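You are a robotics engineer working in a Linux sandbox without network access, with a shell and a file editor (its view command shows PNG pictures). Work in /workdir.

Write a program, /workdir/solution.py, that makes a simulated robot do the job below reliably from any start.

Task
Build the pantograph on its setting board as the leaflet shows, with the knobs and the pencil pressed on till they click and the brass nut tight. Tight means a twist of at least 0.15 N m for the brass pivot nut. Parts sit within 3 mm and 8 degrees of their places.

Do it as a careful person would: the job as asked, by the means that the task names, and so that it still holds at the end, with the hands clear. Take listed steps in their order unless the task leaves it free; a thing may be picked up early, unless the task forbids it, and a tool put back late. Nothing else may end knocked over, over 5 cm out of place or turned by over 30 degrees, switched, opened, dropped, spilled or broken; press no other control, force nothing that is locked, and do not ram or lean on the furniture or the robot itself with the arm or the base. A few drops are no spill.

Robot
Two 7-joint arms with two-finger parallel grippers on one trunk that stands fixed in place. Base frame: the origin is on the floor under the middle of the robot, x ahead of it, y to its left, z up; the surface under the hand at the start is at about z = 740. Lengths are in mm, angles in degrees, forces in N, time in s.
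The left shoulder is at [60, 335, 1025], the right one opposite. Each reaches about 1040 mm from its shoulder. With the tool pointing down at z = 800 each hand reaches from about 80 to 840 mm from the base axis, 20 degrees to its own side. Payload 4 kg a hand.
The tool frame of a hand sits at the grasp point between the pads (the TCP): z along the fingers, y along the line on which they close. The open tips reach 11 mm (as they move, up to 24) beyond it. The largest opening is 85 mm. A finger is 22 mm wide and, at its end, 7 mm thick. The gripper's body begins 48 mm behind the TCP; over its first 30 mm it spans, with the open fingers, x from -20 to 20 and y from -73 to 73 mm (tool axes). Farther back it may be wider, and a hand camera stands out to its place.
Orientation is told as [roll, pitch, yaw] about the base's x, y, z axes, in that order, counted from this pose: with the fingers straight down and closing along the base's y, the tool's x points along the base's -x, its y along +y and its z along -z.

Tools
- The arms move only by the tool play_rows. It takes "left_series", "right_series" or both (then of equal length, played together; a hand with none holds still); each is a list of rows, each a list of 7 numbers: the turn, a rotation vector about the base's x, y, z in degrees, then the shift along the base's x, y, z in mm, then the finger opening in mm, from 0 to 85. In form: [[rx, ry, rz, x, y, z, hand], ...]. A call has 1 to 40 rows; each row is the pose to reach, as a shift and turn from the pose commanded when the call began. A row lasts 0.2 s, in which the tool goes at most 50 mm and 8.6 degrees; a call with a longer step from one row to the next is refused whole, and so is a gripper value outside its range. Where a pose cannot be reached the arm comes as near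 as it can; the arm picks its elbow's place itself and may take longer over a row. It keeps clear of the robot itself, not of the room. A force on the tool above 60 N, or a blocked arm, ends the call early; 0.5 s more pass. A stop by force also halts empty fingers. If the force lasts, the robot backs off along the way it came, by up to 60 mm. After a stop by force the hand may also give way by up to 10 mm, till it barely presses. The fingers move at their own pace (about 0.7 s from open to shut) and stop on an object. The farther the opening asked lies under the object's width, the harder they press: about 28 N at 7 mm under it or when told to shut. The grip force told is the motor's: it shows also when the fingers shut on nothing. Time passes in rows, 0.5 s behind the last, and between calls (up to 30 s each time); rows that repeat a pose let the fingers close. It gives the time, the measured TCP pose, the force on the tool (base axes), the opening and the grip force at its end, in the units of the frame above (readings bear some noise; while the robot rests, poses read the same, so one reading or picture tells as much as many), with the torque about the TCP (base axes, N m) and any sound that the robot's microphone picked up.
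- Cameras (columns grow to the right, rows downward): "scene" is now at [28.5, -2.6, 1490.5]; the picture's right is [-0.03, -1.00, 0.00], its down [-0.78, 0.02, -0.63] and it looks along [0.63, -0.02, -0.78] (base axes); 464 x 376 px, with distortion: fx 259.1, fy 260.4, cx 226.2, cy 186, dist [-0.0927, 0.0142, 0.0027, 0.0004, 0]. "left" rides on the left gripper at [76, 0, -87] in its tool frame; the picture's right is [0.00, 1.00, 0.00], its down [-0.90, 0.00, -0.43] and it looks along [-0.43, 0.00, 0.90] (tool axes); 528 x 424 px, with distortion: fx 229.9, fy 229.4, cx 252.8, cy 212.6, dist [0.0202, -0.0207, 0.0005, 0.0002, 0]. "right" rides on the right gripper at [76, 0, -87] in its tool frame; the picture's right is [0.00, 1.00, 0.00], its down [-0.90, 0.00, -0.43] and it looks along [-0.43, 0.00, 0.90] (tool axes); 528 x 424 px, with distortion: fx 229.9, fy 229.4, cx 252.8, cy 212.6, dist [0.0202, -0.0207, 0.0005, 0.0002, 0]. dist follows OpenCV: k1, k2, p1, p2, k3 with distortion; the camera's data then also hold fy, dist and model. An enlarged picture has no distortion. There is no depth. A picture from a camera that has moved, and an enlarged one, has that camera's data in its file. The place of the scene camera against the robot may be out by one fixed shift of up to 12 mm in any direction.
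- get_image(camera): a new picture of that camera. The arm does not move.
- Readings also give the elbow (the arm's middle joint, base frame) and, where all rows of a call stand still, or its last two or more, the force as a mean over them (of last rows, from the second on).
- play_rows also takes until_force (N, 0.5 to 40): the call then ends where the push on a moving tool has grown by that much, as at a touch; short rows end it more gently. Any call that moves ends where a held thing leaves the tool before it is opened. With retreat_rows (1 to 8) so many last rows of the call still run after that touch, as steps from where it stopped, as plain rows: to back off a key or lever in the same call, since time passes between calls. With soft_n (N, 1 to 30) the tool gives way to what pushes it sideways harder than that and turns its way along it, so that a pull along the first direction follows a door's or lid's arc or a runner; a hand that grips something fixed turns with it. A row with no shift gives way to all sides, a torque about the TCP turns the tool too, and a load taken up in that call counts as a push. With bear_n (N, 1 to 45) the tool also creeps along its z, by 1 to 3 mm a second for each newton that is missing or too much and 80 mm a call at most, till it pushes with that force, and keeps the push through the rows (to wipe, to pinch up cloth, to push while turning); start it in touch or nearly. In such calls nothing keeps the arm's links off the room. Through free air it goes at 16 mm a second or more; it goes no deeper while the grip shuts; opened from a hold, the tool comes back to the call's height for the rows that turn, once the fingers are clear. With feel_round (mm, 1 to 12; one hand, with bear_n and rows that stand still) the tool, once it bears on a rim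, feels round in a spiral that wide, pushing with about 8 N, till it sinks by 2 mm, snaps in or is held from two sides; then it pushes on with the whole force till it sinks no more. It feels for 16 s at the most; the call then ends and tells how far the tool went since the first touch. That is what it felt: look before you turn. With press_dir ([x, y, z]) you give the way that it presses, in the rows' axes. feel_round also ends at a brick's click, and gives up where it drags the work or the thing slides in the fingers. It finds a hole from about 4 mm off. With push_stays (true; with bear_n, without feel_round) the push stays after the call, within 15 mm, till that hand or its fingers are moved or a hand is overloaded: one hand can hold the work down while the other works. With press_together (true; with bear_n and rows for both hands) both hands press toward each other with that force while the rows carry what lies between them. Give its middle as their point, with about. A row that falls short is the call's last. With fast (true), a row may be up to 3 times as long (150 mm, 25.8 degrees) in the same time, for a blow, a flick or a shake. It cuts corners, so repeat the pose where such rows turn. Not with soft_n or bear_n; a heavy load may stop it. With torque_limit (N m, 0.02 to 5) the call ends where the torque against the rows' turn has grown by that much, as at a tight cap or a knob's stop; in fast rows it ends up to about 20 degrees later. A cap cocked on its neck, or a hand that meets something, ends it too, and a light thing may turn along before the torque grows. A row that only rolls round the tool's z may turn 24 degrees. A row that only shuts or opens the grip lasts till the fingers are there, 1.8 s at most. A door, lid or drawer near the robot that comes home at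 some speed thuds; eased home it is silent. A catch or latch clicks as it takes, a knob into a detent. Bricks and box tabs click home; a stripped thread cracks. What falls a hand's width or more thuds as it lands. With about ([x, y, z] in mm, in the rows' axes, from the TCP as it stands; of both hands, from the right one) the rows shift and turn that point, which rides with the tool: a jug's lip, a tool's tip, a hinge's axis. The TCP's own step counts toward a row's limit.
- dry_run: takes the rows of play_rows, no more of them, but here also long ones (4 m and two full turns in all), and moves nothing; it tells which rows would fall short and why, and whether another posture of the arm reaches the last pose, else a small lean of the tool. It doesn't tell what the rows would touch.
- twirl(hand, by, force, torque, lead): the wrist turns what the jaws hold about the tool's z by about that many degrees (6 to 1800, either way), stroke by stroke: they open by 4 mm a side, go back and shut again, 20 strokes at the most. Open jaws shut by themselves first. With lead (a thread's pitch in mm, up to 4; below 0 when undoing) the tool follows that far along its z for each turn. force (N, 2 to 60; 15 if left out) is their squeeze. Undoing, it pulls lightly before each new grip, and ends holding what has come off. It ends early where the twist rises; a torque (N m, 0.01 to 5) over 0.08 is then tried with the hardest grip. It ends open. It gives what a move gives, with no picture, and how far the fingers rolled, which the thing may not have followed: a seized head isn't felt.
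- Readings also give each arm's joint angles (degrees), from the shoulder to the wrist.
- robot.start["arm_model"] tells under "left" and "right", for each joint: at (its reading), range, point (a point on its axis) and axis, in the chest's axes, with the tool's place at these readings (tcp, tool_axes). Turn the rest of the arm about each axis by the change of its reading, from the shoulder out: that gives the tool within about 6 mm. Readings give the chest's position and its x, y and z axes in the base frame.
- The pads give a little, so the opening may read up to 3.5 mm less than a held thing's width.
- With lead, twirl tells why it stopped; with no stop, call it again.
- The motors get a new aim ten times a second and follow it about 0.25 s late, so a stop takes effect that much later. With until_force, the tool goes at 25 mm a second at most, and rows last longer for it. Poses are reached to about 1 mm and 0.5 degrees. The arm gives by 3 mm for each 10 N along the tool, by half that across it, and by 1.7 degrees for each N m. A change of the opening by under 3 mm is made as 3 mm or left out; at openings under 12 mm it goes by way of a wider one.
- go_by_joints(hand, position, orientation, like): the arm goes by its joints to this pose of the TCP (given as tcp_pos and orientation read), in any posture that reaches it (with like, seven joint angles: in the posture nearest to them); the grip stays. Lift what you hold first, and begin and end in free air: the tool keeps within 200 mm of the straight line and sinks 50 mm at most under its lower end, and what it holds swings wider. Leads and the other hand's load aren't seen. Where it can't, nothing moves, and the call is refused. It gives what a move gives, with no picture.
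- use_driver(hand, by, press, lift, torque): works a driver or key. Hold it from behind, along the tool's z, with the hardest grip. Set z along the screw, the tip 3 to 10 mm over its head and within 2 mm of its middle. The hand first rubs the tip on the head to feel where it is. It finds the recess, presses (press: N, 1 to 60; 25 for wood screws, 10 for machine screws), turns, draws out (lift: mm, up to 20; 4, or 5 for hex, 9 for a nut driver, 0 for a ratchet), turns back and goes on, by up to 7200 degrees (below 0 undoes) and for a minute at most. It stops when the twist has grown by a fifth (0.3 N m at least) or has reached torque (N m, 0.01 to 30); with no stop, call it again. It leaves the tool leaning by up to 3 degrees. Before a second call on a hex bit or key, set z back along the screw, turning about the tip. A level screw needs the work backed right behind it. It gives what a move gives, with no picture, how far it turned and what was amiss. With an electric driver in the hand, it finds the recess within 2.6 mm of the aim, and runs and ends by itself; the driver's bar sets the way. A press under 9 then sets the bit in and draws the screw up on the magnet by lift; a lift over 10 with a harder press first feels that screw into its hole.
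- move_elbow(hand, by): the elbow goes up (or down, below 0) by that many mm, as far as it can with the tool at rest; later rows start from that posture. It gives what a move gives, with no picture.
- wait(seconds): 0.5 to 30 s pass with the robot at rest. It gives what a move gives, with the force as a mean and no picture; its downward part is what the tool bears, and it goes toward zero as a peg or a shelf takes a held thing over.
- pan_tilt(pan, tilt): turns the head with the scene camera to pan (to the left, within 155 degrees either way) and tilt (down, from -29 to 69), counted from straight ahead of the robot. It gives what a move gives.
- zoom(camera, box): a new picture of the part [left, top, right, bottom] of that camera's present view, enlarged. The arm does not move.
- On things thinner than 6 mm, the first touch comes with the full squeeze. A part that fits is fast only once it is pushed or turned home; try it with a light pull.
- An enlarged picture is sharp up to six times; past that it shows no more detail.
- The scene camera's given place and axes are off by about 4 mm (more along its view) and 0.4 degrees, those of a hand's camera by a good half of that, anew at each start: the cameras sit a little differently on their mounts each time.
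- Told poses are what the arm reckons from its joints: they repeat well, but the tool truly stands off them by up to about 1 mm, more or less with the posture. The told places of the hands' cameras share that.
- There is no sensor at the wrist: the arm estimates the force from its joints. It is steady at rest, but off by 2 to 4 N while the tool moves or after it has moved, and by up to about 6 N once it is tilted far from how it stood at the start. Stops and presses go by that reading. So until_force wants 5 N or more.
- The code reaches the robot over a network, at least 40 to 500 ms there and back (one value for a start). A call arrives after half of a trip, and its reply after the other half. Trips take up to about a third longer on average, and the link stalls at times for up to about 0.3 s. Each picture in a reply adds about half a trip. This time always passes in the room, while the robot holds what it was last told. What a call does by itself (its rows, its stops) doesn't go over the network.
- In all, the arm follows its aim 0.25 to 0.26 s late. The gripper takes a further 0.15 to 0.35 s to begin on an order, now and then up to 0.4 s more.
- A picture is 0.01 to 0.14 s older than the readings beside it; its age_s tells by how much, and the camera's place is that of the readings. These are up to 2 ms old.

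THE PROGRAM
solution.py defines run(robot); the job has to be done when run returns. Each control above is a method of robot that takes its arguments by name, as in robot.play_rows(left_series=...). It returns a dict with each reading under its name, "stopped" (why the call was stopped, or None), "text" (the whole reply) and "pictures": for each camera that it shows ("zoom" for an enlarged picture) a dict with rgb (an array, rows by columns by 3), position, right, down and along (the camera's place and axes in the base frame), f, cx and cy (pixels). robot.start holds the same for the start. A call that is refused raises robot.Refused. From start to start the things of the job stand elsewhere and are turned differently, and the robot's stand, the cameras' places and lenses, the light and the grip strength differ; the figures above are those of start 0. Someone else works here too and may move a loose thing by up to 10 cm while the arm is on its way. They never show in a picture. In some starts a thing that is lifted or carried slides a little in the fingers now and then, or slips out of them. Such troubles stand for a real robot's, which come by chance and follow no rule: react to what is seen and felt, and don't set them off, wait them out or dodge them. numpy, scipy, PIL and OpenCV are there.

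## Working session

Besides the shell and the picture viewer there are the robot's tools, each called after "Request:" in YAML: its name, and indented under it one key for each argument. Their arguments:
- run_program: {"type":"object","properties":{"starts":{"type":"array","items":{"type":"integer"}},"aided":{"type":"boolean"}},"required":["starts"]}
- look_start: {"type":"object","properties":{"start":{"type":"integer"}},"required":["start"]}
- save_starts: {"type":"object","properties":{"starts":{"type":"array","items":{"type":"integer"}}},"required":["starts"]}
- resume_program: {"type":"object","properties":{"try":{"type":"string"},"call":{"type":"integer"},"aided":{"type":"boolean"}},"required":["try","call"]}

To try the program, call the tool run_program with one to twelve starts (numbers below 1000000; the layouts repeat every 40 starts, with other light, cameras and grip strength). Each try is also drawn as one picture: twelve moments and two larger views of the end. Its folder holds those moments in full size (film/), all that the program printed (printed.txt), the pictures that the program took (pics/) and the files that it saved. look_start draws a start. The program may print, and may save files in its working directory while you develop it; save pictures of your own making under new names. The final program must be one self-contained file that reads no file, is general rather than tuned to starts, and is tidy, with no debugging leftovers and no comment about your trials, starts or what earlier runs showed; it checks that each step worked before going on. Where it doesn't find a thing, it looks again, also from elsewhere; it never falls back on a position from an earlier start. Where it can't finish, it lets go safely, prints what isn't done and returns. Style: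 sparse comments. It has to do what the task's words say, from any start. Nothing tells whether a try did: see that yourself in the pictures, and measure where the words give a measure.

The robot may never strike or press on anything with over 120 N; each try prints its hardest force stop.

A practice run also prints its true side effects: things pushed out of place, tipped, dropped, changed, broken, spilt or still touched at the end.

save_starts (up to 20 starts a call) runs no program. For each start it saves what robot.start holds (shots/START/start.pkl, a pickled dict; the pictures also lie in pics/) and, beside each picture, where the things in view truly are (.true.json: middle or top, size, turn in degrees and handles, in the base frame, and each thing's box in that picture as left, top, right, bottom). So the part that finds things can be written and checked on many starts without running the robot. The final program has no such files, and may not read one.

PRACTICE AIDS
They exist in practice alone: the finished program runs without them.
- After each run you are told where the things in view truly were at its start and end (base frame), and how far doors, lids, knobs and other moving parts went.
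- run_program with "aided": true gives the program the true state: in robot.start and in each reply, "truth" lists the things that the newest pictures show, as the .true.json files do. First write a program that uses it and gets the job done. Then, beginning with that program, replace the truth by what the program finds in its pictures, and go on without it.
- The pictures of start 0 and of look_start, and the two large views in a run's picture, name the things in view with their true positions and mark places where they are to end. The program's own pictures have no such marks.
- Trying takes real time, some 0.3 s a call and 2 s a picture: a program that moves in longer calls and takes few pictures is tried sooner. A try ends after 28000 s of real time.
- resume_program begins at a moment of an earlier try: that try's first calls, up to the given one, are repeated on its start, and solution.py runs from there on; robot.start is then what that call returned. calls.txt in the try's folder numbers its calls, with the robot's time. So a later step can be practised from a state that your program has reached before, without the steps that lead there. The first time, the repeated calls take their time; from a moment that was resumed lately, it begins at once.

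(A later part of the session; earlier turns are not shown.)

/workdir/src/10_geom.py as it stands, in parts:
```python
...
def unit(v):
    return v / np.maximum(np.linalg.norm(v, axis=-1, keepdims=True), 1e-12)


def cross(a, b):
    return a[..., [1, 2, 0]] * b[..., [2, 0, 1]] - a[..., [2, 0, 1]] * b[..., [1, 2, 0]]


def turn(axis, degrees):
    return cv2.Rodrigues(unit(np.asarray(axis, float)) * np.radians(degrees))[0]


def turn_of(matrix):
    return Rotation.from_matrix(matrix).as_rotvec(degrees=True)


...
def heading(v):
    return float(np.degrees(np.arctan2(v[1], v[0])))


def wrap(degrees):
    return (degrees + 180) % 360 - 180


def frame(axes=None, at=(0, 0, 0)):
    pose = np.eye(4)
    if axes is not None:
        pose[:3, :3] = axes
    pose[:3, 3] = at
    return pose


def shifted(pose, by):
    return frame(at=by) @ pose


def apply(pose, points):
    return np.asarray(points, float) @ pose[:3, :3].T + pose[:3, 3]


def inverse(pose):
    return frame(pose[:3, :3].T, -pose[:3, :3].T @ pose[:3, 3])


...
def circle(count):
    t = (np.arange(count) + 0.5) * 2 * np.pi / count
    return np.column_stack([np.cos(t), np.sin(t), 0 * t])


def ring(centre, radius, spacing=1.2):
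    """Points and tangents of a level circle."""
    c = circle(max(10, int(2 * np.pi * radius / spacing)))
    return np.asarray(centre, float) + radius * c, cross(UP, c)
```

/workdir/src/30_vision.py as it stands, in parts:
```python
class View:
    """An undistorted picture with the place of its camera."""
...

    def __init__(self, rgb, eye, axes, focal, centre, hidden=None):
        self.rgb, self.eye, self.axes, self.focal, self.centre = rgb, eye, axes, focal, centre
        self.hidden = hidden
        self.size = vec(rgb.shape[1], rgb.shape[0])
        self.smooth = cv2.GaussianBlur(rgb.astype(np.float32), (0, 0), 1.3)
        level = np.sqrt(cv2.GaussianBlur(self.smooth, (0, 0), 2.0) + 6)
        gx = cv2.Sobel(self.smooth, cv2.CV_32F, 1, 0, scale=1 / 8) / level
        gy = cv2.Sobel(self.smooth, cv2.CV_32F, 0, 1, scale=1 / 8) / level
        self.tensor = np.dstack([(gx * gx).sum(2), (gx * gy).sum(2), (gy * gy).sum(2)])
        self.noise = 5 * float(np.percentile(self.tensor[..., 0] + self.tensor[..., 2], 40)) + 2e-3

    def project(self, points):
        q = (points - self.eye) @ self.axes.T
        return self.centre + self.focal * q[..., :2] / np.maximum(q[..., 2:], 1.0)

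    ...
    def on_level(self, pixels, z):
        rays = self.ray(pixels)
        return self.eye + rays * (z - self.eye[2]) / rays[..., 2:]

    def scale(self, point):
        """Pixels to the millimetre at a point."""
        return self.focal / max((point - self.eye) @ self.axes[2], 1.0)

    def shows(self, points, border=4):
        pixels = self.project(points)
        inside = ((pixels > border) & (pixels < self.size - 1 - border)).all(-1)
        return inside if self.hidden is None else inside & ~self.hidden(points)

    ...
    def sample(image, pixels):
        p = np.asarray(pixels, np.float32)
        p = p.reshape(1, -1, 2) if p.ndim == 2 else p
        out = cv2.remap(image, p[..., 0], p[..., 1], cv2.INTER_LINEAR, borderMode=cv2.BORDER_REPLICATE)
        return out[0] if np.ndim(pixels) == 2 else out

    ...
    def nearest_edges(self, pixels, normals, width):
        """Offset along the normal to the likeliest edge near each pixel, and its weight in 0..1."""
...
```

View /workdir/view/a.png

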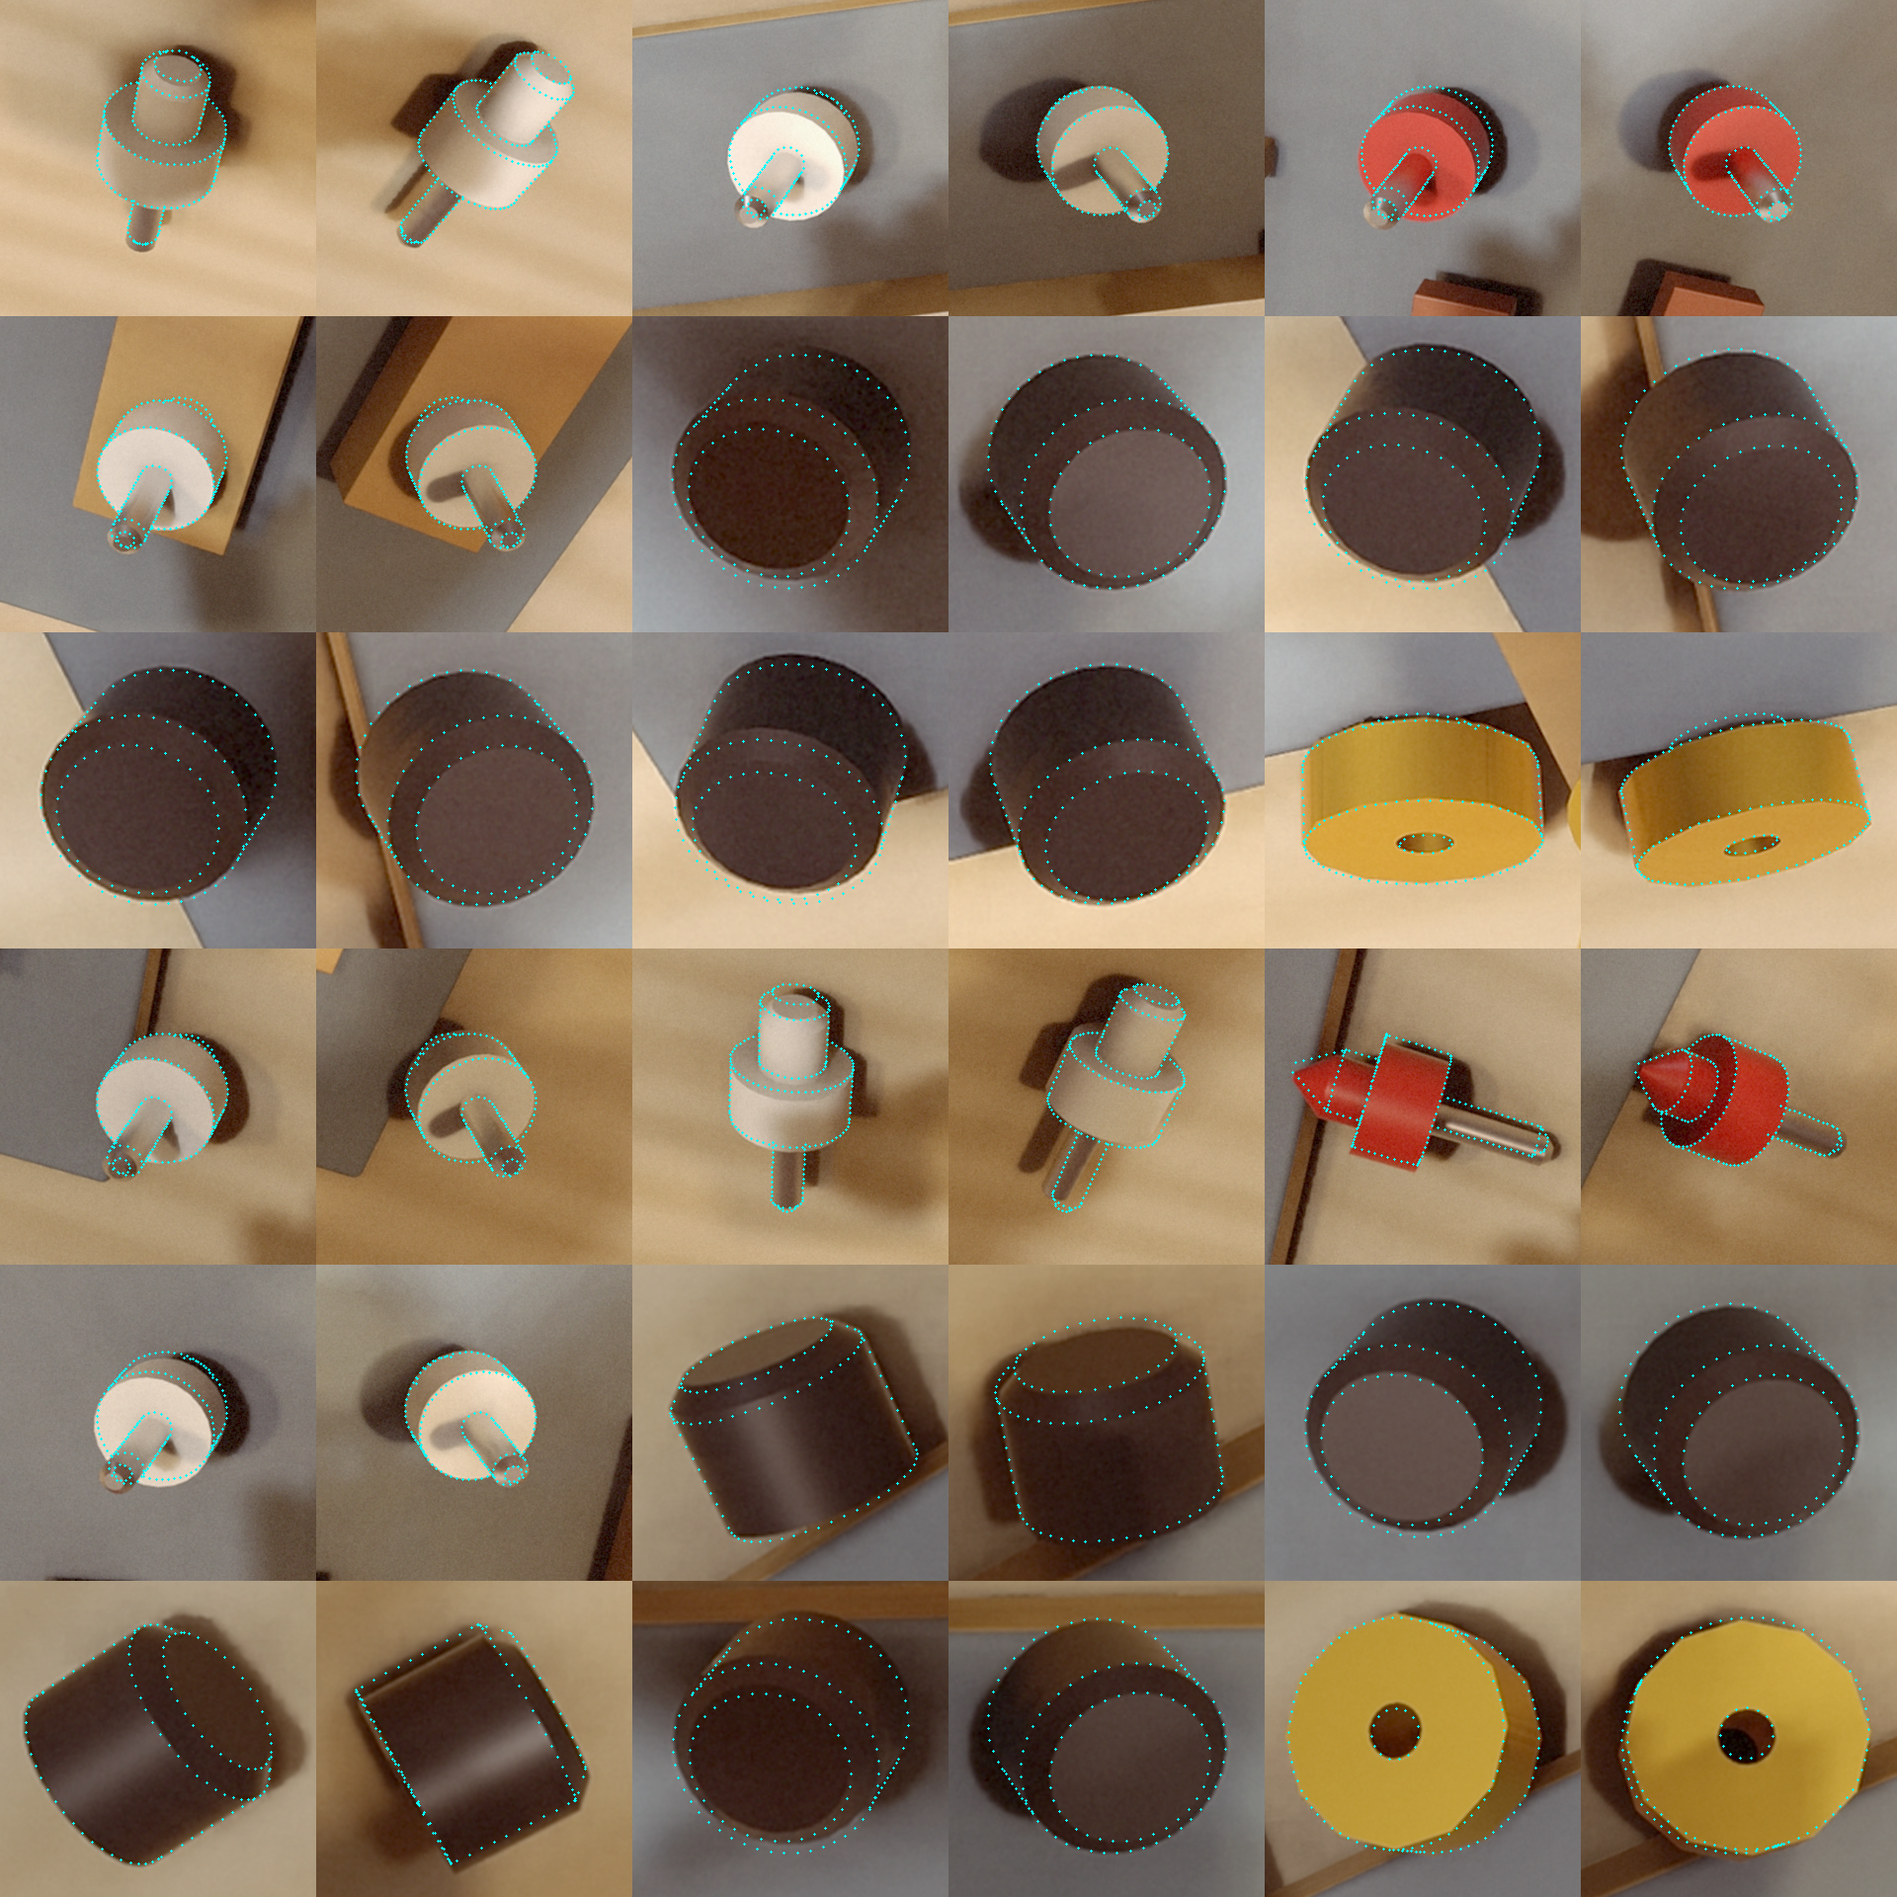

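```bash
cd /workdir; cat > src/40_arm.py <<'EOF'


class Trouble(Exception):
    """A step did not go as planned."""


TOOL_DOWN = np.diag([-1.0, 1.0, -1.0])
CAMERA_AT = vec(76, 0, -87)
TIP = 24.0


def tool_axes(yaw, pitch=0.0, roll=0.0):
    return Rotation.from_euler("xyz", [roll, pitch, yaw], degrees=True).as_matrix() @ TOOL_DOWN


def tip_of(opening):
    """How far the fingertips stand beyond the TCP."""
    return np.sqrt(57.15 ** 2 - (opening / 2 - 4.9) ** 2) - 32.6


class Link:
    """The connection to the robot, with its newest readings."""

    def __init__(self, robot):
        self.robot = robot
        self.state = dict(robot.start)

    def call(self, name, **arguments):
        try:
            reply = getattr(self.robot, name)(**arguments)
        except self.robot.Refused as why:
            raise Trouble(f"{name} was refused: {why}")
        self.state.update(reply)
        return reply

    def zoom(self, camera, pixels, size):
        """An enlarged picture that holds the given pixels, as far as they are in view."""
        low, high = np.clip(pixels.min(0), 0, size), np.clip(pixels.max(0), 0, size)
        half = size * np.clip(((high - low) / size).max(), 1 / 6, 1) / 2
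        middle = np.clip((low + high) / 2, half, size - half)
        box = np.r_[middle - half, middle + half]
        return self.call("zoom", camera=camera, box=box.tolist())["pictures"]["zoom"]


class Camera:
    """One of the robot's cameras, with the correction of its mount."""

    def __init__(self, link, name):
        self.link, self.name = link, name
        self.lens = link.robot.start["pictures"][name]
        self.size = vec(*self.lens["rgb"].shape[1::-1])
        self.error = np.zeros(6)

    @staticmethod
    def told(picture):
        return frame(np.array([picture["right"], picture["down"], picture["along"]]).T, picture["position"])

    def true(self, told, error=None):
        error = self.error if error is None else error
        return told @ frame(cv2.Rodrigues(np.radians(error[3:]))[0], error[:3])

    def pixels(self, told, points):
        q = apply(inverse(self.true(told)), points)
        flat = np.clip(q[:, :2] / np.maximum(q[:, 2:], 1), -1.3, 1.3)
        r2 = (flat ** 2).sum(1, keepdims=True)
        k1, k2 = self.lens.get("dist", (0, 0))[:2]
        return vec(self.lens["cx"], self.lens["cy"]) + self.lens["f"] * flat * (1 + k1 * r2 + k2 * r2 ** 2)

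    def shoot(self, told, points, hidden=None):
        picture = self.link.zoom(self.name, self.pixels(told, points), self.size)
        view = View(picture["rgb"], picture["f"], vec(picture["cx"], picture["cy"]), hidden)
        view.told = self.told(picture)
        view.place(self.true(view.told))
        return view


def around(centre, radius):
    return centre + radius * np.vstack([np.eye(3), -np.eye(3)])


class Arm:
    def __init__(self, link, name):
        self.link, self.name = link, name
        self.side = 1 if name == "left" else -1
        start = link.robot.start
        model = start["arm_model"][name]
        chest = frame(np.array(start["chest axes"]).T, start["chest position"])
        self.zero = np.array(model["at"], float)
        self.limits = np.array(model["range"], float).T
        self.pivots = apply(chest, model["point"])
        self.spindles = unit(np.array(model["axis"]) @ chest[:3, :3].T)
        self.zero_tool = chest @ frame(np.array(model["tool_axes"]).T, model["tcp"])
        self.shoulder = self.pivots[1]
        self.camera = Camera(link, name)
        self.mount = inverse(self.pose) @ Camera.told(self.camera.lens)
        self.opening = 85.0
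        self.board = None

    def read(self, what):
        return self.link.state[f"{self.name}_{what}"]

    @property
    def pose(self):
        roll, pitch, yaw = self.read("orientation")
        return frame(tool_axes(yaw, pitch, roll), self.read("tcp_pos"))

    @property
    def joints(self):
        return np.array(self.read("joint angles"), float)

    @property
    def width(self):
        return self.read("gripper_width")

    @property
    def force(self):
        return np.array(self.read("ft_force"), float)

    def easy_yaw(self, point):
        """The yaw at which the wrist is mid-range; the camera is then on the far side."""
        return heading(point - self.shoulder) + 175 * self.side

    def forward(self, joints):
        """The tool's pose and the Jacobian at these joint angles."""
        axes, shift, pivots, spindles = np.eye(3), np.zeros(3), np.empty((7, 3)), np.empty((7, 3))
        for i, change in enumerate(np.radians(joints - self.zero)):
            pivots[i], spindles[i] = axes @ self.pivots[i] + shift, axes @ self.spindles[i]
            step = cv2.Rodrigues(spindles[i] * change)[0]
            axes, shift = step @ axes, step @ (shift - pivots[i]) + pivots[i]
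        pose = frame(axes, shift) @ self.zero_tool
        return pose, np.vstack([cross(spindles, pose[:3, 3] - pivots).T, 300 * spindles.T])

    def between(self, start, goal, speed=45.0, spin=8.0):
        """Poses from start to goal, turning the way round that the wrist allows."""
        ends = []
        for pose in (start, goal):
            angles = Rotation.from_matrix(pose[:3, :3] @ TOOL_DOWN).as_euler("xyz", degrees=True)
            easy = self.easy_yaw(pose[:3, 3])
            angles[2] = easy + wrap(angles[2] - easy)
            ends.append(np.r_[pose[:3, 3], angles])
        change = ends[1] - ends[0]
        swing = np.hypot(np.linalg.norm(change[3:]), np.sqrt(abs(change[3] * change[5])))
        count = int(np.ceil(max(np.linalg.norm(change[:3]) / speed, swing / spin, 1)))
        steps = ends[0] + np.arange(1, count + 1)[:, None] / count * change
        axes = Rotation.from_euler("xyz", steps[:, 3:], degrees=True).as_matrix() @ TOOL_DOWN
        return [frame(a, s[:3]) for a, s in zip(axes, steps)]

    def path(self, start, goals, **pace):
        poses = [start]
        for goal in goals:
            poses += self.between(poses[-1], goal, **pace)
        return poses[1:]

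    def predict(self, goals, joints=None):
        """The joint angles after following the goals, or None where the arm could not follow."""
        joints = self.joints if joints is None else joints
        spare = vec(4, 4, 4, 4, 4, 4, 4)
        low, high = self.limits[0] + spare + vec(0, 0, 0, 14, 0, 0, 0), self.limits[1] - spare
        low, high = np.minimum(low, joints), np.maximum(high, joints)
        pose, jacobian = self.forward(joints)
        for goal in self.path(pose, goals):
            for _ in range(5):
                miss = np.r_[goal[:3, 3] - pose[:3, 3], 300 * cv2.Rodrigues(goal[:3, :3] @ pose[:3, :3].T)[0][:, 0]]
                if np.linalg.norm(miss) < 2:
                    break
                step = jacobian.T @ np.linalg.solve(jacobian @ jacobian.T + 100 * np.eye(6), miss)
                joints = joints + np.degrees(step)
                pose, jacobian = self.forward(joints)
            else:
                return None
            if (joints < low).any() or (joints > high).any():
                return None
        return joints

    def play(self, poses, opening=None, **options):
        if opening is not None:
            self.opening = float(np.clip(opening, 0, 85))
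        here = self.pose
        rows = [[*turn_of(p[:3, :3] @ here[:3, :3].T).tolist(), *(p[:3, 3] - here[:3, 3]).tolist(), self.opening]
                for p in poses]
        return self.link.call("play_rows", **{f"{self.name}_series": rows}, **options)

    def move(self, *goals, opening=None, speed=45.0, spin=8.0):
        poses = self.path(self.pose, goals, speed=speed, spin=spin)
        for first in range(0, len(poses), 20):
            stopped = self.play(poses[first:first + 20], opening)["stopped"]
            if stopped:
                raise Trouble(f"the {self.name} arm was stopped: {stopped}")
        miss = inverse(goals[-1]) @ self.pose
        if np.linalg.norm(miss[:3, 3]) > 6 or np.linalg.norm(turn_of(miss[:3, :3])) > 3:
            raise Trouble(f"the {self.name} arm fell short")

    def settle(self, goal, within=0.3):
        for _ in range(3):
            miss = inverse(goal) @ self.pose
            if np.linalg.norm(miss[:3, 3]) + np.linalg.norm(turn_of(miss[:3, :3])) < within:
                break
            self.move(goal)

    def fingers(self, opening, rows=2):
        return self.play([self.pose] * rows, opening)

    def rest_joints(self, bearing):
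        """An elbow-up posture with the hand high, pointing down, at this bearing from the shoulder."""
        return vec(-bearing - 12 * self.side, 18, -12 * self.side, 92, 4 * self.side, 70, 0)

    def go_to_posture(self, joints):
        pose = self.forward(joints)[0]
        orientation = Rotation.from_matrix(pose[:3, :3] @ TOOL_DOWN).as_euler("xyz", degrees=True)
        self.link.call("go_by_joints", hand=self.name, position=pose[:3, 3].tolist(),
                       orientation=orientation.tolist(), like=joints.tolist())

    def shoot(self, points):
        to_tool, opening = inverse(self.pose), max(self.width, 0.0)
        eye = self.camera.true(self.mount)[:3, 3]
        return self.camera.shoot(self.pose @ self.mount, points,
                                 lambda p: behind_gripper(apply(to_tool, p), eye, opening))


def gripper_boxes(opening):
    """Low and high corners of the boxes that make up the gripper, in the tool frame."""
    gap, tip = opening / 2, tip_of(opening)
    finger = [((-11, gap, tip - 38), (11, gap + 8, tip)),
              ((-11, gap, tip - 44), (11, gap + 14, tip - 22)),
              ((-15, gap, tip - 62), (15, gap + 28, tip - 38))]
    mirrored = [((a[0], -b[1], a[2]), (b[0], -a[1], b[2])) for a, b in finger]
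    return np.array(finger + mirrored + [((-20, -73, -80), (20, 73, -48))], float)


def behind_gripper(points, eye, opening):
    boxes = gripper_boxes(opening) + np.array([[-0.8], [0.8]])
    sight = (points - eye)[..., None, None, :]
    reach = (boxes - eye) / np.where(np.abs(sight) < 1e-9, 1e-9, sight)
    enter, leave = reach.min(-2).max(-1), reach.max(-2).min(-1)
    return ((enter < leave) & (enter < 1) & (leave > 0)).any(-1)
EOF
python3 - <<'EOF'
import re
s=open('/workdir/src/30_vision.py').read()
s=s.replace('''    def __init__(self, rgb, eye, axes, focal, centre, hidden=None):
        self.rgb, self.eye, self.axes, self.focal, self.centre = rgb, eye, axes, focal, centre
        self.hidden = hidden
''','''    def __init__(self, rgb, focal, centre, hidden=None):
        self.rgb, self.focal, self.centre, self.hidden = rgb, focal, centre, hidden
        self.told = self.eye = self.axes = None
''')
s=s.replace('''    def project(self, points):''','''    def place(self, camera):
        self.eye, self.axes = camera[:3, 3], camera[:3, :3].T

    def project(self, points):''')
open('/workdir/src/30_vision.py','w').write(s)
EOF
cat > src/50_board.py <<'EOF'


# The kit, in the frame of the setting board: origin at the middle of its top, x away from the robot.
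BOARD_TOP = 772.0
TRAY, TABLE = -20.0, -32.0
TRACER_AT, LEFT_AT, APEX_AT = vec(-70, 0, 0), vec(14.85, 70, 0), vec(99.7, 0, 0)
RIGHT_AT, PENCIL_AT, PIVOT_AT = vec(14.85, -70, 0), vec(-70, -140, 0), vec(-70, 140, 0)
HOLES = np.array([TRACER_AT, LEFT_AT, APEX_AT, RIGHT_AT, PENCIL_AT])
HOLE_RADIUS = 6.3


def level_pose(x, y, z, yaw):
    return frame(turn(UP, yaw), (x, y, z))


def top_down(view, xs, ys, z):
    """The picture laid out on a level plane, rows along x, and where it holds."""
    grid = np.stack([*np.meshgrid(xs, ys, indexing="ij"), np.full((len(xs), len(ys)), z)], -1)
    pixels = view.project(grid)
    return view.sample(view.rgb, pixels).astype(np.float32), ((pixels > 0) & (pixels < view.size - 1)).all(-1)


def find_board(view, middle, extent, yaws):
    """The pose of the setting board by its five dark holes, and how clearly they showed."""
    xs, ys = (np.arange(m - extent - 160, m + extent + 161) for m in middle[:2])
    image, valid = top_down(view, xs, ys, BOARD_TOP)
    grey = cv2.GaussianBlur(np.log(image.mean(2) + 10), (0, 0), 1.8)
    rim = np.min([np.roll(grey, np.round(c[:2] * 11.5).astype(int), (0, 1)) for c in circle(12)], 0)
    spots = np.clip(rim - grey, 0, 0.6) * cv2.erode(valid.astype(np.uint8), np.ones((25, 25)))
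    spots = cv2.GaussianBlur(spots, (0, 0), 1.5)
    count = 2 * extent + 1
    best = (0.0, None)
    for yaw in yaws:
        corners = np.round(HOLES @ turn(UP, yaw).T).astype(int) + 160
        score = np.mean([spots[i:i + count, j:j + count] for i, j, _ in corners], 0) / 0.6
        i, j = np.unravel_index(score.argmax(), score.shape)
        if score[i, j] > best[0]:
            best = (score[i, j], level_pose(xs[160 + i], ys[160 + j], BOARD_TOP, yaw))
    return best


def hole_pixel(view, centre, radius=HOLE_RADIUS, widths=(2.0, 1.2, 0.7, 0.4, 0.4)):
    """Where a level hole's middle shows, found from its rim, or None."""
    centre = np.array(centre, float)
    for width in widths:
        points, tangents = ring(centre, radius, radius / 7)
        if view.shows(points).mean() < 0.9:
            return None
        pixels, normals = view.normals(points, tangents)
        offset, weight = view.nearest_edges(pixels, normals, max(width * view.scale(centre), 0.9))
        design = np.column_stack([normals, np.ones(len(points))]) * np.sqrt(weight)[:, None]
        step = np.linalg.solve(design.T @ design + 0.1 * np.eye(3), design.T @ (offset * np.sqrt(weight)))
        centre = view.on_level(view.project(centre) + step[:2], centre[2])
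    return view.project(centre) if weight.mean() > 0.4 else None


def calibrate(camera, views, board, spread, board_spread):
    """Solves for a camera's mount error and the board's pose from the holes in the views."""
    seen = []
    for view in views:
        score, rough = find_board(view, board[:3, 3], 24, heading(board[:3, 0]) + np.arange(-2, 2.1, 1))
        for hole in HOLES if score > 0.25 else ():
            pixel = hole_pixel(view, apply(rough, hole))
            if pixel is not None:
                seen.append((view, hole, pixel))
    if len(seen) < 3 * len(views):
        raise Trouble("the holes of the setting board do not show")
    guess = np.r_[np.zeros(6), board[:3, 3], heading(board[:3, 0])]
    slack = np.r_[[spread] * 3, [spread / 8] * 3, board_spread]

    def misses(values):
        for view in views:
            view.place(camera.true(view.told, values[:6]))
        places = [apply(level_pose(*values[6:]), hole) for _, hole, _ in seen]
        off = [(view.project(p) - pixel) / view.scale(p) / 0.3 for (view, _, pixel), p in zip(seen, places)]
        return np.r_[np.ravel(off), (values - guess) / slack]

    fit = least_squares(misses, guess, loss="soft_l1")
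    misses(fit.x)
    camera.error = fit.x[:6]
    note("cal", camera.name, len(seen), fit.x, np.sqrt(np.mean(fit.fun[:-10] ** 2)) * 0.3)  # DEV
    return level_pose(*fit.x[6:])
EOF
cat > src/05_dev.py <<'EOF'
import pickle as _pickle  # DEV
import numpy as _np  # DEV
_np.set_printoptions(precision=2, suppress=True, linewidth=220)  # DEV
_LOG = {"link": None}  # DEV
def note(*a):  # DEV
    t = _LOG["link"].state["time"] if _LOG["link"] else 0  # DEV
    a = [round(float(x), 2) if isinstance(x, (float, _np.floating)) else x for x in a]  # DEV
    with open("log.txt", "a") as f: print(f"{t:7.1f}", *a, file=f)  # DEV
def keep(tag, views, **more):  # DEV
    d = [dict(rgb=v.rgb, focal=v.focal, centre=v.centre, eye=v.eye, axes=v.axes, told=v.told, tool=getattr(v, "tool", None), opening=getattr(v, "opening", None)) for v in views]  # DEV
    with open("data.pkl", "ab") as f: _pickle.dump(dict(tag=tag, views=d, time=_LOG["link"].state["time"], **more), f)  # DEV
EOF
python3 - <<'EOF'
s=open('/workdir/src/40_arm.py').read()
s=s.replace('''        return self.camera.shoot(self.pose @ self.mount, points,
                                 lambda p: behind_gripper(apply(to_tool, p), eye, opening))
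''','''        view = self.camera.shoot(self.pose @ self.mount, points,
                                 lambda p: behind_gripper(apply(to_tool, p), eye, opening))
        view.tool, view.opening = self.pose, opening  # DEV
        return view
''')
s=s.replace('''        self.state = dict(robot.start)
''','''        self.state = dict(robot.start)
        _LOG["link"] = self  # DEV
''')
open('/workdir/src/40_arm.py','w').write(s)
EOF
cat > exp/e3.py <<'EOF'

def eye_pose(arm, target, distance, sideways, lean, yaw_off=0, ahead=0):
    yaw = arm.easy_yaw(target) + yaw_off
    bearing = turn(UP, heading(target - arm.shoulder))
    axes = turn(bearing[:, 1], -lean) @ tool_axes(yaw)
    eye = target + distance * bearing @ unit(vec(np.tan(np.radians(ahead)), np.tan(np.radians(sideways)), 1))
    return frame(axes, eye - axes @ CAMERA_AT)

def run(robot):
    link = Link(robot); arms = [Arm(link, n) for n in ("left", "right")]
    scene = Camera(link, "scene")
    for a in arms:
        a.go_to_posture(a.rest_joints(45 * a.side)); note(a.name, a.joints, a.pose[:3, 3])
    r = link.call("pan_tilt", pan=0, tilt=52)
    r = link.call("get_image", camera="scene")
    told = Camera.told(r["pictures"]["scene"])
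    T = {(t['name'], tuple(t['centre'])): t for t in robot.start['truth'] + r['truth']}
    v = scene.shoot(told, np.array([[x, y, 772.] for x in (400, 880) for y in (-360, 360)]))
    score, board = find_board(v, vec(640, 0), 220, np.arange(-25, 25.1, 1.0))
    note("board", score, board[:3, 3], heading(board[:3, 0]), [t['centre'] for t in T.values() if t['name'] == 'setting board'])
    keep("board", [v])
    sv = scene.shoot(told, apply(board, [[x, y, 0] for x in (-130, 130) for y in (-190, 190)]))
    sides = [scene.shoot(told, apply(board, [[x, s * y, -25] for x in (-240, 240) for y in (120, 540)])) for s in (1, -1)]
    for a in arms:
        a.move(a.pose, opening=85)
        mid = apply(board, vec(5, -30, 0))
        vs = []
        for dist, side, lean, yo, ah in ((290, 20 * a.side, 20, 0, 0), (290, -20 * a.side, 20, 0, -5), (270, 0, 20, 75, -10), (270, 0, 20, -75, -10), (270, 0, 45, 0, -25), (280, 0, 25, -150 * a.side, -45)):
            g = eye_pose(a, mid, dist, side, lean, yo, ah)
            j = a.predict([g])
            if j is None: note("skip", a.name, dist, side, lean, yo); continue
            a.move(g); note(a.name, g[:3, 3], a.joints, a.joints - j)
            vs.append(a.shoot(apply(board, np.vstack([around(h, 14) for h in HOLES]))))
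        a.board = calibrate(a.camera, vs, board, 2.5, [20, 20, 1.5, 2])
        keep("cal", vs, arm=a.name, board=a.board)
        a.move(shifted(a.pose, (-100, 100 * a.side, 80)))
        a.go_to_posture(a.rest_joints(0))
        for t in [t for t in T.values() if any(k in t['name'] for k in (('glide', 'tracer') if a.side > 0 else ('knob', 'nut', 'collared')))]:
            P = np.array(t['centre']); vs = []
            lean = np.clip((np.linalg.norm((P - a.shoulder)[:2]) - 500) / 10, 0, 30)
            for side in (-24, 24):
                g = eye_pose(a, P, 260 + (50 if 'coll' in t['name'] else 0), side, lean, 0, 12 - lean)
                if a.predict([g]) is None: note("skip", t); continue
                a.move(g); vs.append(a.shoot(around(P, 50 + (20 if 'coll' in t['name'] else 0))))
            keep("part", vs, truth=t, arm=a.name)
        vs = []
        for x in (-60, 60):
            P = apply(a.board, vec(x, 300 * a.side, -10)); g = eye_pose(a, P, 260, 0, 20, 0, -5)
            if a.predict([g]) is None: continue
            a.move(g); vs.append(a.shoot(around(P, 130)))
        keep("tray", vs, arm=a.name, board=a.board)
        a.move(shifted(a.pose, (-100, 0, 80)))
        a.go_to_posture(a.rest_joints(45 * a.side))
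    board = (arms[0].board + arms[1].board) / 2
    calibrate(scene, [sv], board, 8, [.1, .1, .1, .02])
    for v in sides: v.place(scene.true(v.told))
    keep("scene", [sv] + sides, board=board, truth=list(T.values()))
EOF
cat src/[0-5]*.py exp/e3.py > solution.py
```

```text
(no output)
```

Request:
run_program:
  starts: [3,4]
  aided: true

```text
start 3: the program crashed; ended at 24 s after 12 calls; force stops 0; side effects: none; picture: runs/006_start3/film.png
truly, at the start (base frame, mm): white glide middle [457.0, 498.0, 776.0], turned -72.0 degrees; white glide middle [460.0, 396.0, 776.0], turned -32.0 degrees; red tracer middle [421.0, 230.0, 776.0], turned -128.0 degrees; white glide middle [581.0, 547.0, 751.0], turned 1.0 degrees; plain long bar middle [570.0, 315.0, 764.0], turned -180.0 degrees; short bar middle [570.0, 380.0, 764.0], turned -180.0 degrees; pencil bar middle [570.0, -135.0, 770.0], turned -180.0 degrees; short bar middle [570.0, -200.0, 764.0], turned -180.0 degrees; pivot knob middle [403.0, -241.0, 747.0], turned -73.0 degrees; pivot knob middle [697.0, -296.0, 759.0], turned -23.0 degrees; pivot knob middle [587.0, -315.0, 759.0], turned -43.0 degrees; pivot knob middle [653.0, -369.0, 747.0], turned -30.0 degrees; brass pivot nut middle [419.0, 4.0, 759.0], turned 96.0 degrees; collared pencil middle [695.0, -210.0, 801.0], turned -90.0 degrees; setting board middle [595.0, 90.0, 776.0], turned -90.0 degrees; pantograph parts board middle [570.0, 90.0, 774.0], turned -90.0 degrees
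truly, at the end (base frame, mm): white glide middle [457.0, 498.0, 776.0], turned -72.0 degrees; white glide middle [460.0, 396.0, 776.0], turned -32.0 degrees; red tracer middle [421.0, 230.0, 776.0], turned -128.0 degrees; white glide middle [581.0, 547.0, 751.0], turned 1.0 degrees; plain long bar middle [570.0, 315.0, 764.0], turned -180.0 degrees; short bar middle [570.0, 380.0, 764.0], turned -180.0 degrees; pencil bar middle [570.0, -135.0, 770.0], turned -180.0 degrees; short bar middle [570.0, -200.0, 764.0], turned -180.0 degrees; pivot knob middle [403.0, -241.0, 747.0], turned -73.0 degrees; pivot knob middle [697.0, -296.0, 759.0], turned -23.0 degrees; pivot knob middle [587.0, -315.0, 759.0], turned -43.0 degrees; pivot knob middle [653.0, -369.0, 747.0], turned -30.0 degrees; brass pivot nut middle [419.0, 4.0, 759.0], turned 96.0 degrees; collared pencil middle [695.0, -210.0, 801.0], turned -90.0 degrees; pantograph parts board middle [570.0, 90.0, 774.0], turned -90.0 degrees; setting board middle [595.0, 90.0, 776.0], turned -90.0 degrees
Traceback (most recent call last):
  File "solution.py", line 661, in run
    a.move(g); note(a.name, g[:3, 3], a.joints, a.joints - j)
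    ~~~~~~^^^
  File "solution.py", line 501, in move
    raise Trouble(f"the {self.name} arm fell short")
<run_path>.Trouble: the left arm fell short

start 4: the program crashed; ended at 29 s after 12 calls; force stops 0; side effects: none; picture: runs/006_start4/film.png
truly, at the start (base frame, mm): white glide middle [591.0, 416.0, 751.0], turned 177.0 degrees; white glide middle [783.0, 330.0, 751.0], turned -72.0 degrees; red tracer middle [468.0, 256.0, 776.0], turned -3.0 degrees; white glide middle [549.0, 387.0, 751.0], turned 174.0 degrees; plain long bar middle [570.0, 165.0, 764.0], turned -180.0 degrees; short bar middle [570.0, 230.0, 764.0], turned -180.0 degrees; pencil bar middle [570.0, -285.0, 770.0], turned -180.0 degrees; short bar middle [570.0, -350.0, 764.0], turned -180.0 degrees; pivot knob middle [695.0, -490.0, 747.0], turned -153.0 degrees; pivot knob middle [404.0, -328.0, 747.0], turned 53.0 degrees; pivot knob middle [470.0, -403.0, 759.0], turned -114.0 degrees; pivot knob middle [737.0, -470.0, 747.0], turned -20.0 degrees; brass pivot nut middle [580.0, -494.0, 747.0], turned -108.0 degrees; collared pencil middle [695.0, -360.0, 801.0], turned -90.0 degrees; setting board middle [595.0, -60.0, 776.0], turned -90.0 degrees; pantograph parts board middle [570.0, -60.0, 774.0], turned -90.0 degrees
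truly, at the end (base frame, mm): white glide middle [591.0, 416.0, 751.0], turned 177.0 degrees; red tracer middle [468.0, 256.0, 776.0], turned -3.0 degrees; white glide middle [549.0, 387.0, 751.0], turned 174.0 degrees; plain long bar middle [570.0, 165.0, 764.0], turned -180.0 degrees; short bar middle [570.0, 230.0, 764.0], turned -180.0 degrees; pencil bar middle [570.0, -285.0, 770.0], turned -180.0 degrees; short bar middle [570.0, -350.0, 764.0], turned -180.0 degrees; pivot knob middle [404.0, -328.0, 747.0], turned 53.0 degrees; pivot knob middle [470.0, -403.0, 759.0], turned -114.0 degrees; pivot knob middle [737.0, -470.0, 747.0], turned -20.0 degrees; brass pivot nut middle [580.0, -494.0, 747.0], turned -108.0 degrees; collared pencil middle [695.0, -360.0, 801.0], turned -90.0 degrees; setting board middle [595.0, -60.0, 776.0], turned -90.0 degrees; pantograph parts board middle [570.0, -60.0, 774.0], turned -90.0 degrees; pantograph leaflet middle [880.0, -64.0, 873.0], turned -99.0 degrees
Traceback (most recent call last):
  File "solution.py", line 661, in run
    a.move(g); note(a.name, g[:3, 3], a.joints, a.joints - j)
    ~~~~~~^^^
  File "solution.py", line 501, in move
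    raise Trouble(f"the {self.name} arm fell short")
<run_path>.Trouble: the left arm fell short
```

```bash
cd /workdir; cat runs/006_start3/log.txt; grep -E "cal|skip|board" runs/006_start4/log.txt
```

```text
    8.8 left [-55.5  17.7  -9.6  92.2   3.   69.8   1.2] [ 342.9  645.1 1011.2]
   16.7 right [56.8 17.9 11.9 92.1 -4.1 69.8  0.2] [ 344.7   -9.7 1009.3]
   17.9 board 0.38 [514. 162. 772.] -1.0 [[595.0, 90.0, 776.0]]
   22.4 left [522.13 245.48 936.86] [-19.8  21.1 -34.6 110.9  14.7  32.6   5.8] [ 0.47  0.06  0.33 -0.32  0.3   0.35 -0.75]
   18.1 board 0.49 [ 590. -200.  772.] -2.0 [[595.0, -60.0, 776.0]]
```

```bash
cd /workdir; python3 - <<'EOF'
s=open('/workdir/src/40_arm.py').read()
s=s.replace("vec(-bearing - 12 * self.side, 18, -12 * self.side, 92, 4 * self.side, 70, 0)","vec(-bearing * self.side - 12, 18, -12, 92, 4, 70, 0)")
s=s.replace('''        try:
            reply = getattr''','''        _t = __import__("time").time()  # DEV
        try:
            reply = getattr''')
s=s.replace('''        self.state.update(reply)
''','''        self.state.update(reply)
        _LOG["n"] = _LOG.get("n", 0) + 1  # DEV
        _LOG.setdefault("real", {}).setdefault(name, []).append(__import__("time").time() - _t)  # DEV
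''')
open('/workdir/src/40_arm.py','w').write(s)
s=open('/workdir/src/05_dev.py').read()
s=s.replace('''print(f"{t:7.1f}",''','''print(f"{t:6.1f} #{_LOG.get('n', 0)}",''')
open('/workdir/src/05_dev.py','w').write(s)
EOF
echo '    note({k:(len(v),round(sum(v))) for k,v in _LOG["real"].items()})' >> exp/e3.py
cat src/[0-5]*.py exp/e3.py > solution.py
```

```text
(no output)
```

Request:
run_program:
  starts: [3,4]
  aided: true

```text
start 3: the program ran to its end; ended at 149 s after 94 calls; force stops 0; side effects: none; picture: runs/007_start3/film.png
truly, at the start (base frame, mm): white glide middle [457.0, 498.0, 776.0], turned -72.0 degrees; white glide middle [460.0, 396.0, 776.0], turned -32.0 degrees; red tracer middle [421.0, 230.0, 776.0], turned -128.0 degrees; white glide middle [581.0, 547.0, 751.0], turned 1.0 degrees; plain long bar middle [570.0, 315.0, 764.0], turned -180.0 degrees; short bar middle [570.0, 380.0, 764.0], turned -180.0 degrees; pencil bar middle [570.0, -135.0, 770.0], turned -180.0 degrees; short bar middle [570.0, -200.0, 764.0], turned -180.0 degrees; pivot knob middle [403.0, -241.0, 747.0], turned -73.0 degrees; pivot knob middle [697.0, -296.0, 759.0], turned -23.0 degrees; pivot knob middle [587.0, -315.0, 759.0], turned -43.0 degrees; pivot knob middle [653.0, -369.0, 747.0], turned -30.0 degrees; brass pivot nut middle [419.0, 4.0, 759.0], turned 96.0 degrees; collared pencil middle [695.0, -210.0, 801.0], turned -90.0 degrees; setting board middle [595.0, 90.0, 776.0], turned -90.0 degrees; pantograph parts board middle [570.0, 90.0, 774.0], turned -90.0 degrees
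truly, at the end (base frame, mm): white glide middle [457.0, 498.0, 776.0], turned -72.0 degrees; white glide middle [460.0, 396.0, 776.0], turned -32.0 degrees; red tracer middle [421.0, 230.0, 776.0], turned -128.0 degrees; white glide middle [581.0, 547.0, 751.0], turned 1.0 degrees; plain long bar middle [570.0, 315.0, 764.0], turned -180.0 degrees; short bar middle [570.0, 380.0, 764.0], turned -180.0 degrees; pencil bar middle [570.0, -135.0, 770.0], turned -180.0 degrees; short bar middle [570.0, -200.0, 764.0], turned -180.0 degrees; pivot knob middle [403.0, -241.0, 747.0], turned -73.0 degrees; pivot knob middle [697.0, -296.0, 759.0], turned -23.0 degrees; pivot knob middle [587.0, -315.0, 759.0], turned -43.0 degrees; pivot knob middle [653.0, -369.0, 747.0], turned -30.0 degrees; brass pivot nut middle [419.0, 4.0, 759.0], turned 96.0 degrees; collared pencil middle [695.0, -210.0, 801.0], turned -90.0 degrees

start 4: the program ran to its end; ended at 168 s after 94 calls; force stops 0; side effects: none; picture: runs/007_start4/film.png
truly, at the start (base frame, mm): white glide middle [591.0, 416.0, 751.0], turned 177.0 degrees; white glide middle [783.0, 330.0, 751.0], turned -72.0 degrees; red tracer middle [468.0, 256.0, 776.0], turned -3.0 degrees; white glide middle [549.0, 387.0, 751.0], turned 174.0 degrees; plain long bar middle [570.0, 165.0, 764.0], turned -180.0 degrees; short bar middle [570.0, 230.0, 764.0], turned -180.0 degrees; pencil bar middle [570.0, -285.0, 770.0], turned -180.0 degrees; short bar middle [570.0, -350.0, 764.0], turned -180.0 degrees; pivot knob middle [695.0, -490.0, 747.0], turned -153.0 degrees; pivot knob middle [404.0, -328.0, 747.0], turned 53.0 degrees; pivot knob middle [470.0, -403.0, 759.0], turned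 -114.0 degrees; pivot knob middle [737.0, -470.0, 747.0], turned -20.0 degrees; brass pivot nut middle [580.0, -494.0, 747.0], turned -108.0 degrees; collared pencil middle [695.0, -360.0, 801.0], turned -90.0 degrees; setting board middle [595.0, -60.0, 776.0], turned -90.0 degrees; pantograph parts board middle [570.0, -60.0, 774.0], turned -90.0 degrees
truly, at the end (base frame, mm): white glide middle [591.0, 416.0, 751.0], turned 177.0 degrees; white glide middle [783.0, 330.0, 751.0], turned -72.0 degrees; red tracer middle [468.0, 256.0, 776.0], turned -3.0 degrees; white glide middle [549.0, 387.0, 751.0], turned 174.0 degrees; plain long bar middle [570.0, 165.0, 764.0], turned -180.0 degrees; short bar middle [570.0, 230.0, 764.0], turned -180.0 degrees; pencil bar middle [570.0, -285.0, 770.0], turned -180.0 degrees; short bar middle [570.0, -350.0, 764.0], turned -180.0 degrees; pivot knob middle [695.0, -490.0, 747.0], turned -153.0 degrees; pivot knob middle [404.0, -328.0, 747.0], turned 53.0 degrees; pivot knob middle [470.0, -403.0, 759.0], turned -114.0 degrees; pivot knob middle [737.0, -470.0, 747.0], turned -20.0 degrees; brass pivot nut middle [580.0, -494.0, 747.0], turned -108.0 degrees; collared pencil middle [695.0, -360.0, 801.0], turned -90.0 degrees
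```

```bash
cd /workdir; cat runs/007_start3/log.txt; grep -E "cal|skip|board|zoom" runs/007_start4/log.txt
```

```text
   8.8 #1 left [-54.2  17.8  -8.2  92.    2.8  70.1   1.2] [ 343.2  644.8 1011. ]
  16.6 #2 right [-55.1  17.9  -9.4  92.    3.1  70.    0.9] [ 344.  -645.  1010.5]
  17.8 #5 board 0.99 [599.  89. 772.] 0.0 [[595.0, 90.0, 776.0]]
  22.5 #10 left [613.92 172.18 936.86] [ -7.6  33.5 -33.1  91.6  22.5  41.   -1.3] [-0.42  0.39 -0.6  -0.36  0.53  0.25 -0.29]
  24.2 #12 left [504.66   5.31 935.95] [ 19.9  28.9 -26.8  97.   28.2  40.3 -29.5] [-0.35  0.13 -0.29 -0.33  0.07  0.42  0.  ]
  27.3 #14 left [535.04  13.48 947.25] [ 30.1  28.   -7.6  92.6  11.   40.3 -87.1] [ 1.02 -0.09  1.41 -0.01 -0.67 -0.    0.42]
  33.2 #17 left [610.79 139.17 951.63] [-11.8  37.8 -49.1  88.8  37.7  48.5  59.1] [-0.38  0.46 -0.8  -0.15  0.58  0.53 -0.39]
  36.3 #19 left [511.86 112.08 901.65] [ 23.6  23.   -1.7 135.1   1.2 -23.3   5. ] [-2.12 -0.05 -2.58  0.19 -2.14 -0.31  2.26]
  41.8 #22 left [529.76 131.66 920.25] [-24.5  43.2 -73.4 111.   70.   47.   99.3] [ 1.25 -5.45  7.06  0.05 -5.17 -7.31  3.34]
  41.8 #23 cal left 26 [  2.13   1.31   0.28   0.07  -0.04   0.1  595.44  90.01 772.11   0.06] 0.3
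  82.8 #49 right [632.61 -50.96 936.86] [  4.2  41.2 -35.8  78.7  27.9  47.9  -3.4] [-0.17 -0.23  0.02  0.39  0.2  -0.32 -0.18]
  85.3 #51 right [497.12  95.42 935.95] [ 28.2  37.  -29.4  84.3  30.5  46.4 -27. ] [ 0.51  0.42  0.95 -0.81 -1.15  0.3   0.97]
  88.3 #53 right [624.03 -18.93 951.63] [  2.   46.  -51.1  75.2  42.5  55.9  60.1] [ 0.04  0.15 -0.24 -0.11  0.17  0.09  0.2 ]
  94.7 #56 right [528.43  92.42 947.25] [ 34.6  35.8 -14.4  79.7  15.9  46.3 -88.1] [ 0.29  0.06  0.44 -0.12 -0.08  0.1   0.03]
  98.6 #58 right [521.97  -8.66 901.65] [ 68.   33.9  47.1 125.3  52.5 -30.  -54.6] [-2.56 -1.56 -4.38 -0.09 -2.68  2.51  3.81]
 104.4 #61 right [542.87 -25.   920.25] [ 49.1  28.8  25.6 101.9 149.3 -29.6   5.6] [ 4.06  0.56  5.58  0.29 -4.88 -0.82  3.73]
 104.4 #62 cal right 26 [ -1.57   1.17  -6.76  -0.07  -0.13  -0.1  594.1   90.45 772.21   0.08] 0.19
 149.4 #94 cal scene 5 [ -5.33   0.98   3.8   -0.09   0.24  -0.22 594.77  90.23 772.16   0.07] 0.04
 149.4 #94 {'go_by_joints': (6, 32), 'pan_tilt': (1, 2), 'get_image': (1, 1), 'zoom': (40, 43), 'play_rows': (46, 91)}
  18.2 #5 board 0.99 [591. -60. 772.] 0.0 [[595.0, -60.0, 776.0]]
  47.5 #23 cal left 22 [  1.38  -2.65  -2.81   0.03   0.01  -0.26 595.43 -61.16 771.49  -0.08] 0.25
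 115.2 #62 cal right 27 [ -0.17  -0.24   1.61  -0.05  -0.08   0.15 595.81 -58.97 772.12  -0.02] 0.12
 167.7 #94 cal scene 5 [  2.2   -3.34  11.71   0.05  -0.07   0.1  595.62 -60.07 771.81  -0.05] 0.03
 167.7 #94 {'go_by_joints': (6, 32), 'pan_tilt': (1, 2), 'get_image': (1, 1), 'zoom': (40, 48), 'play_rows': (46, 98)}
```

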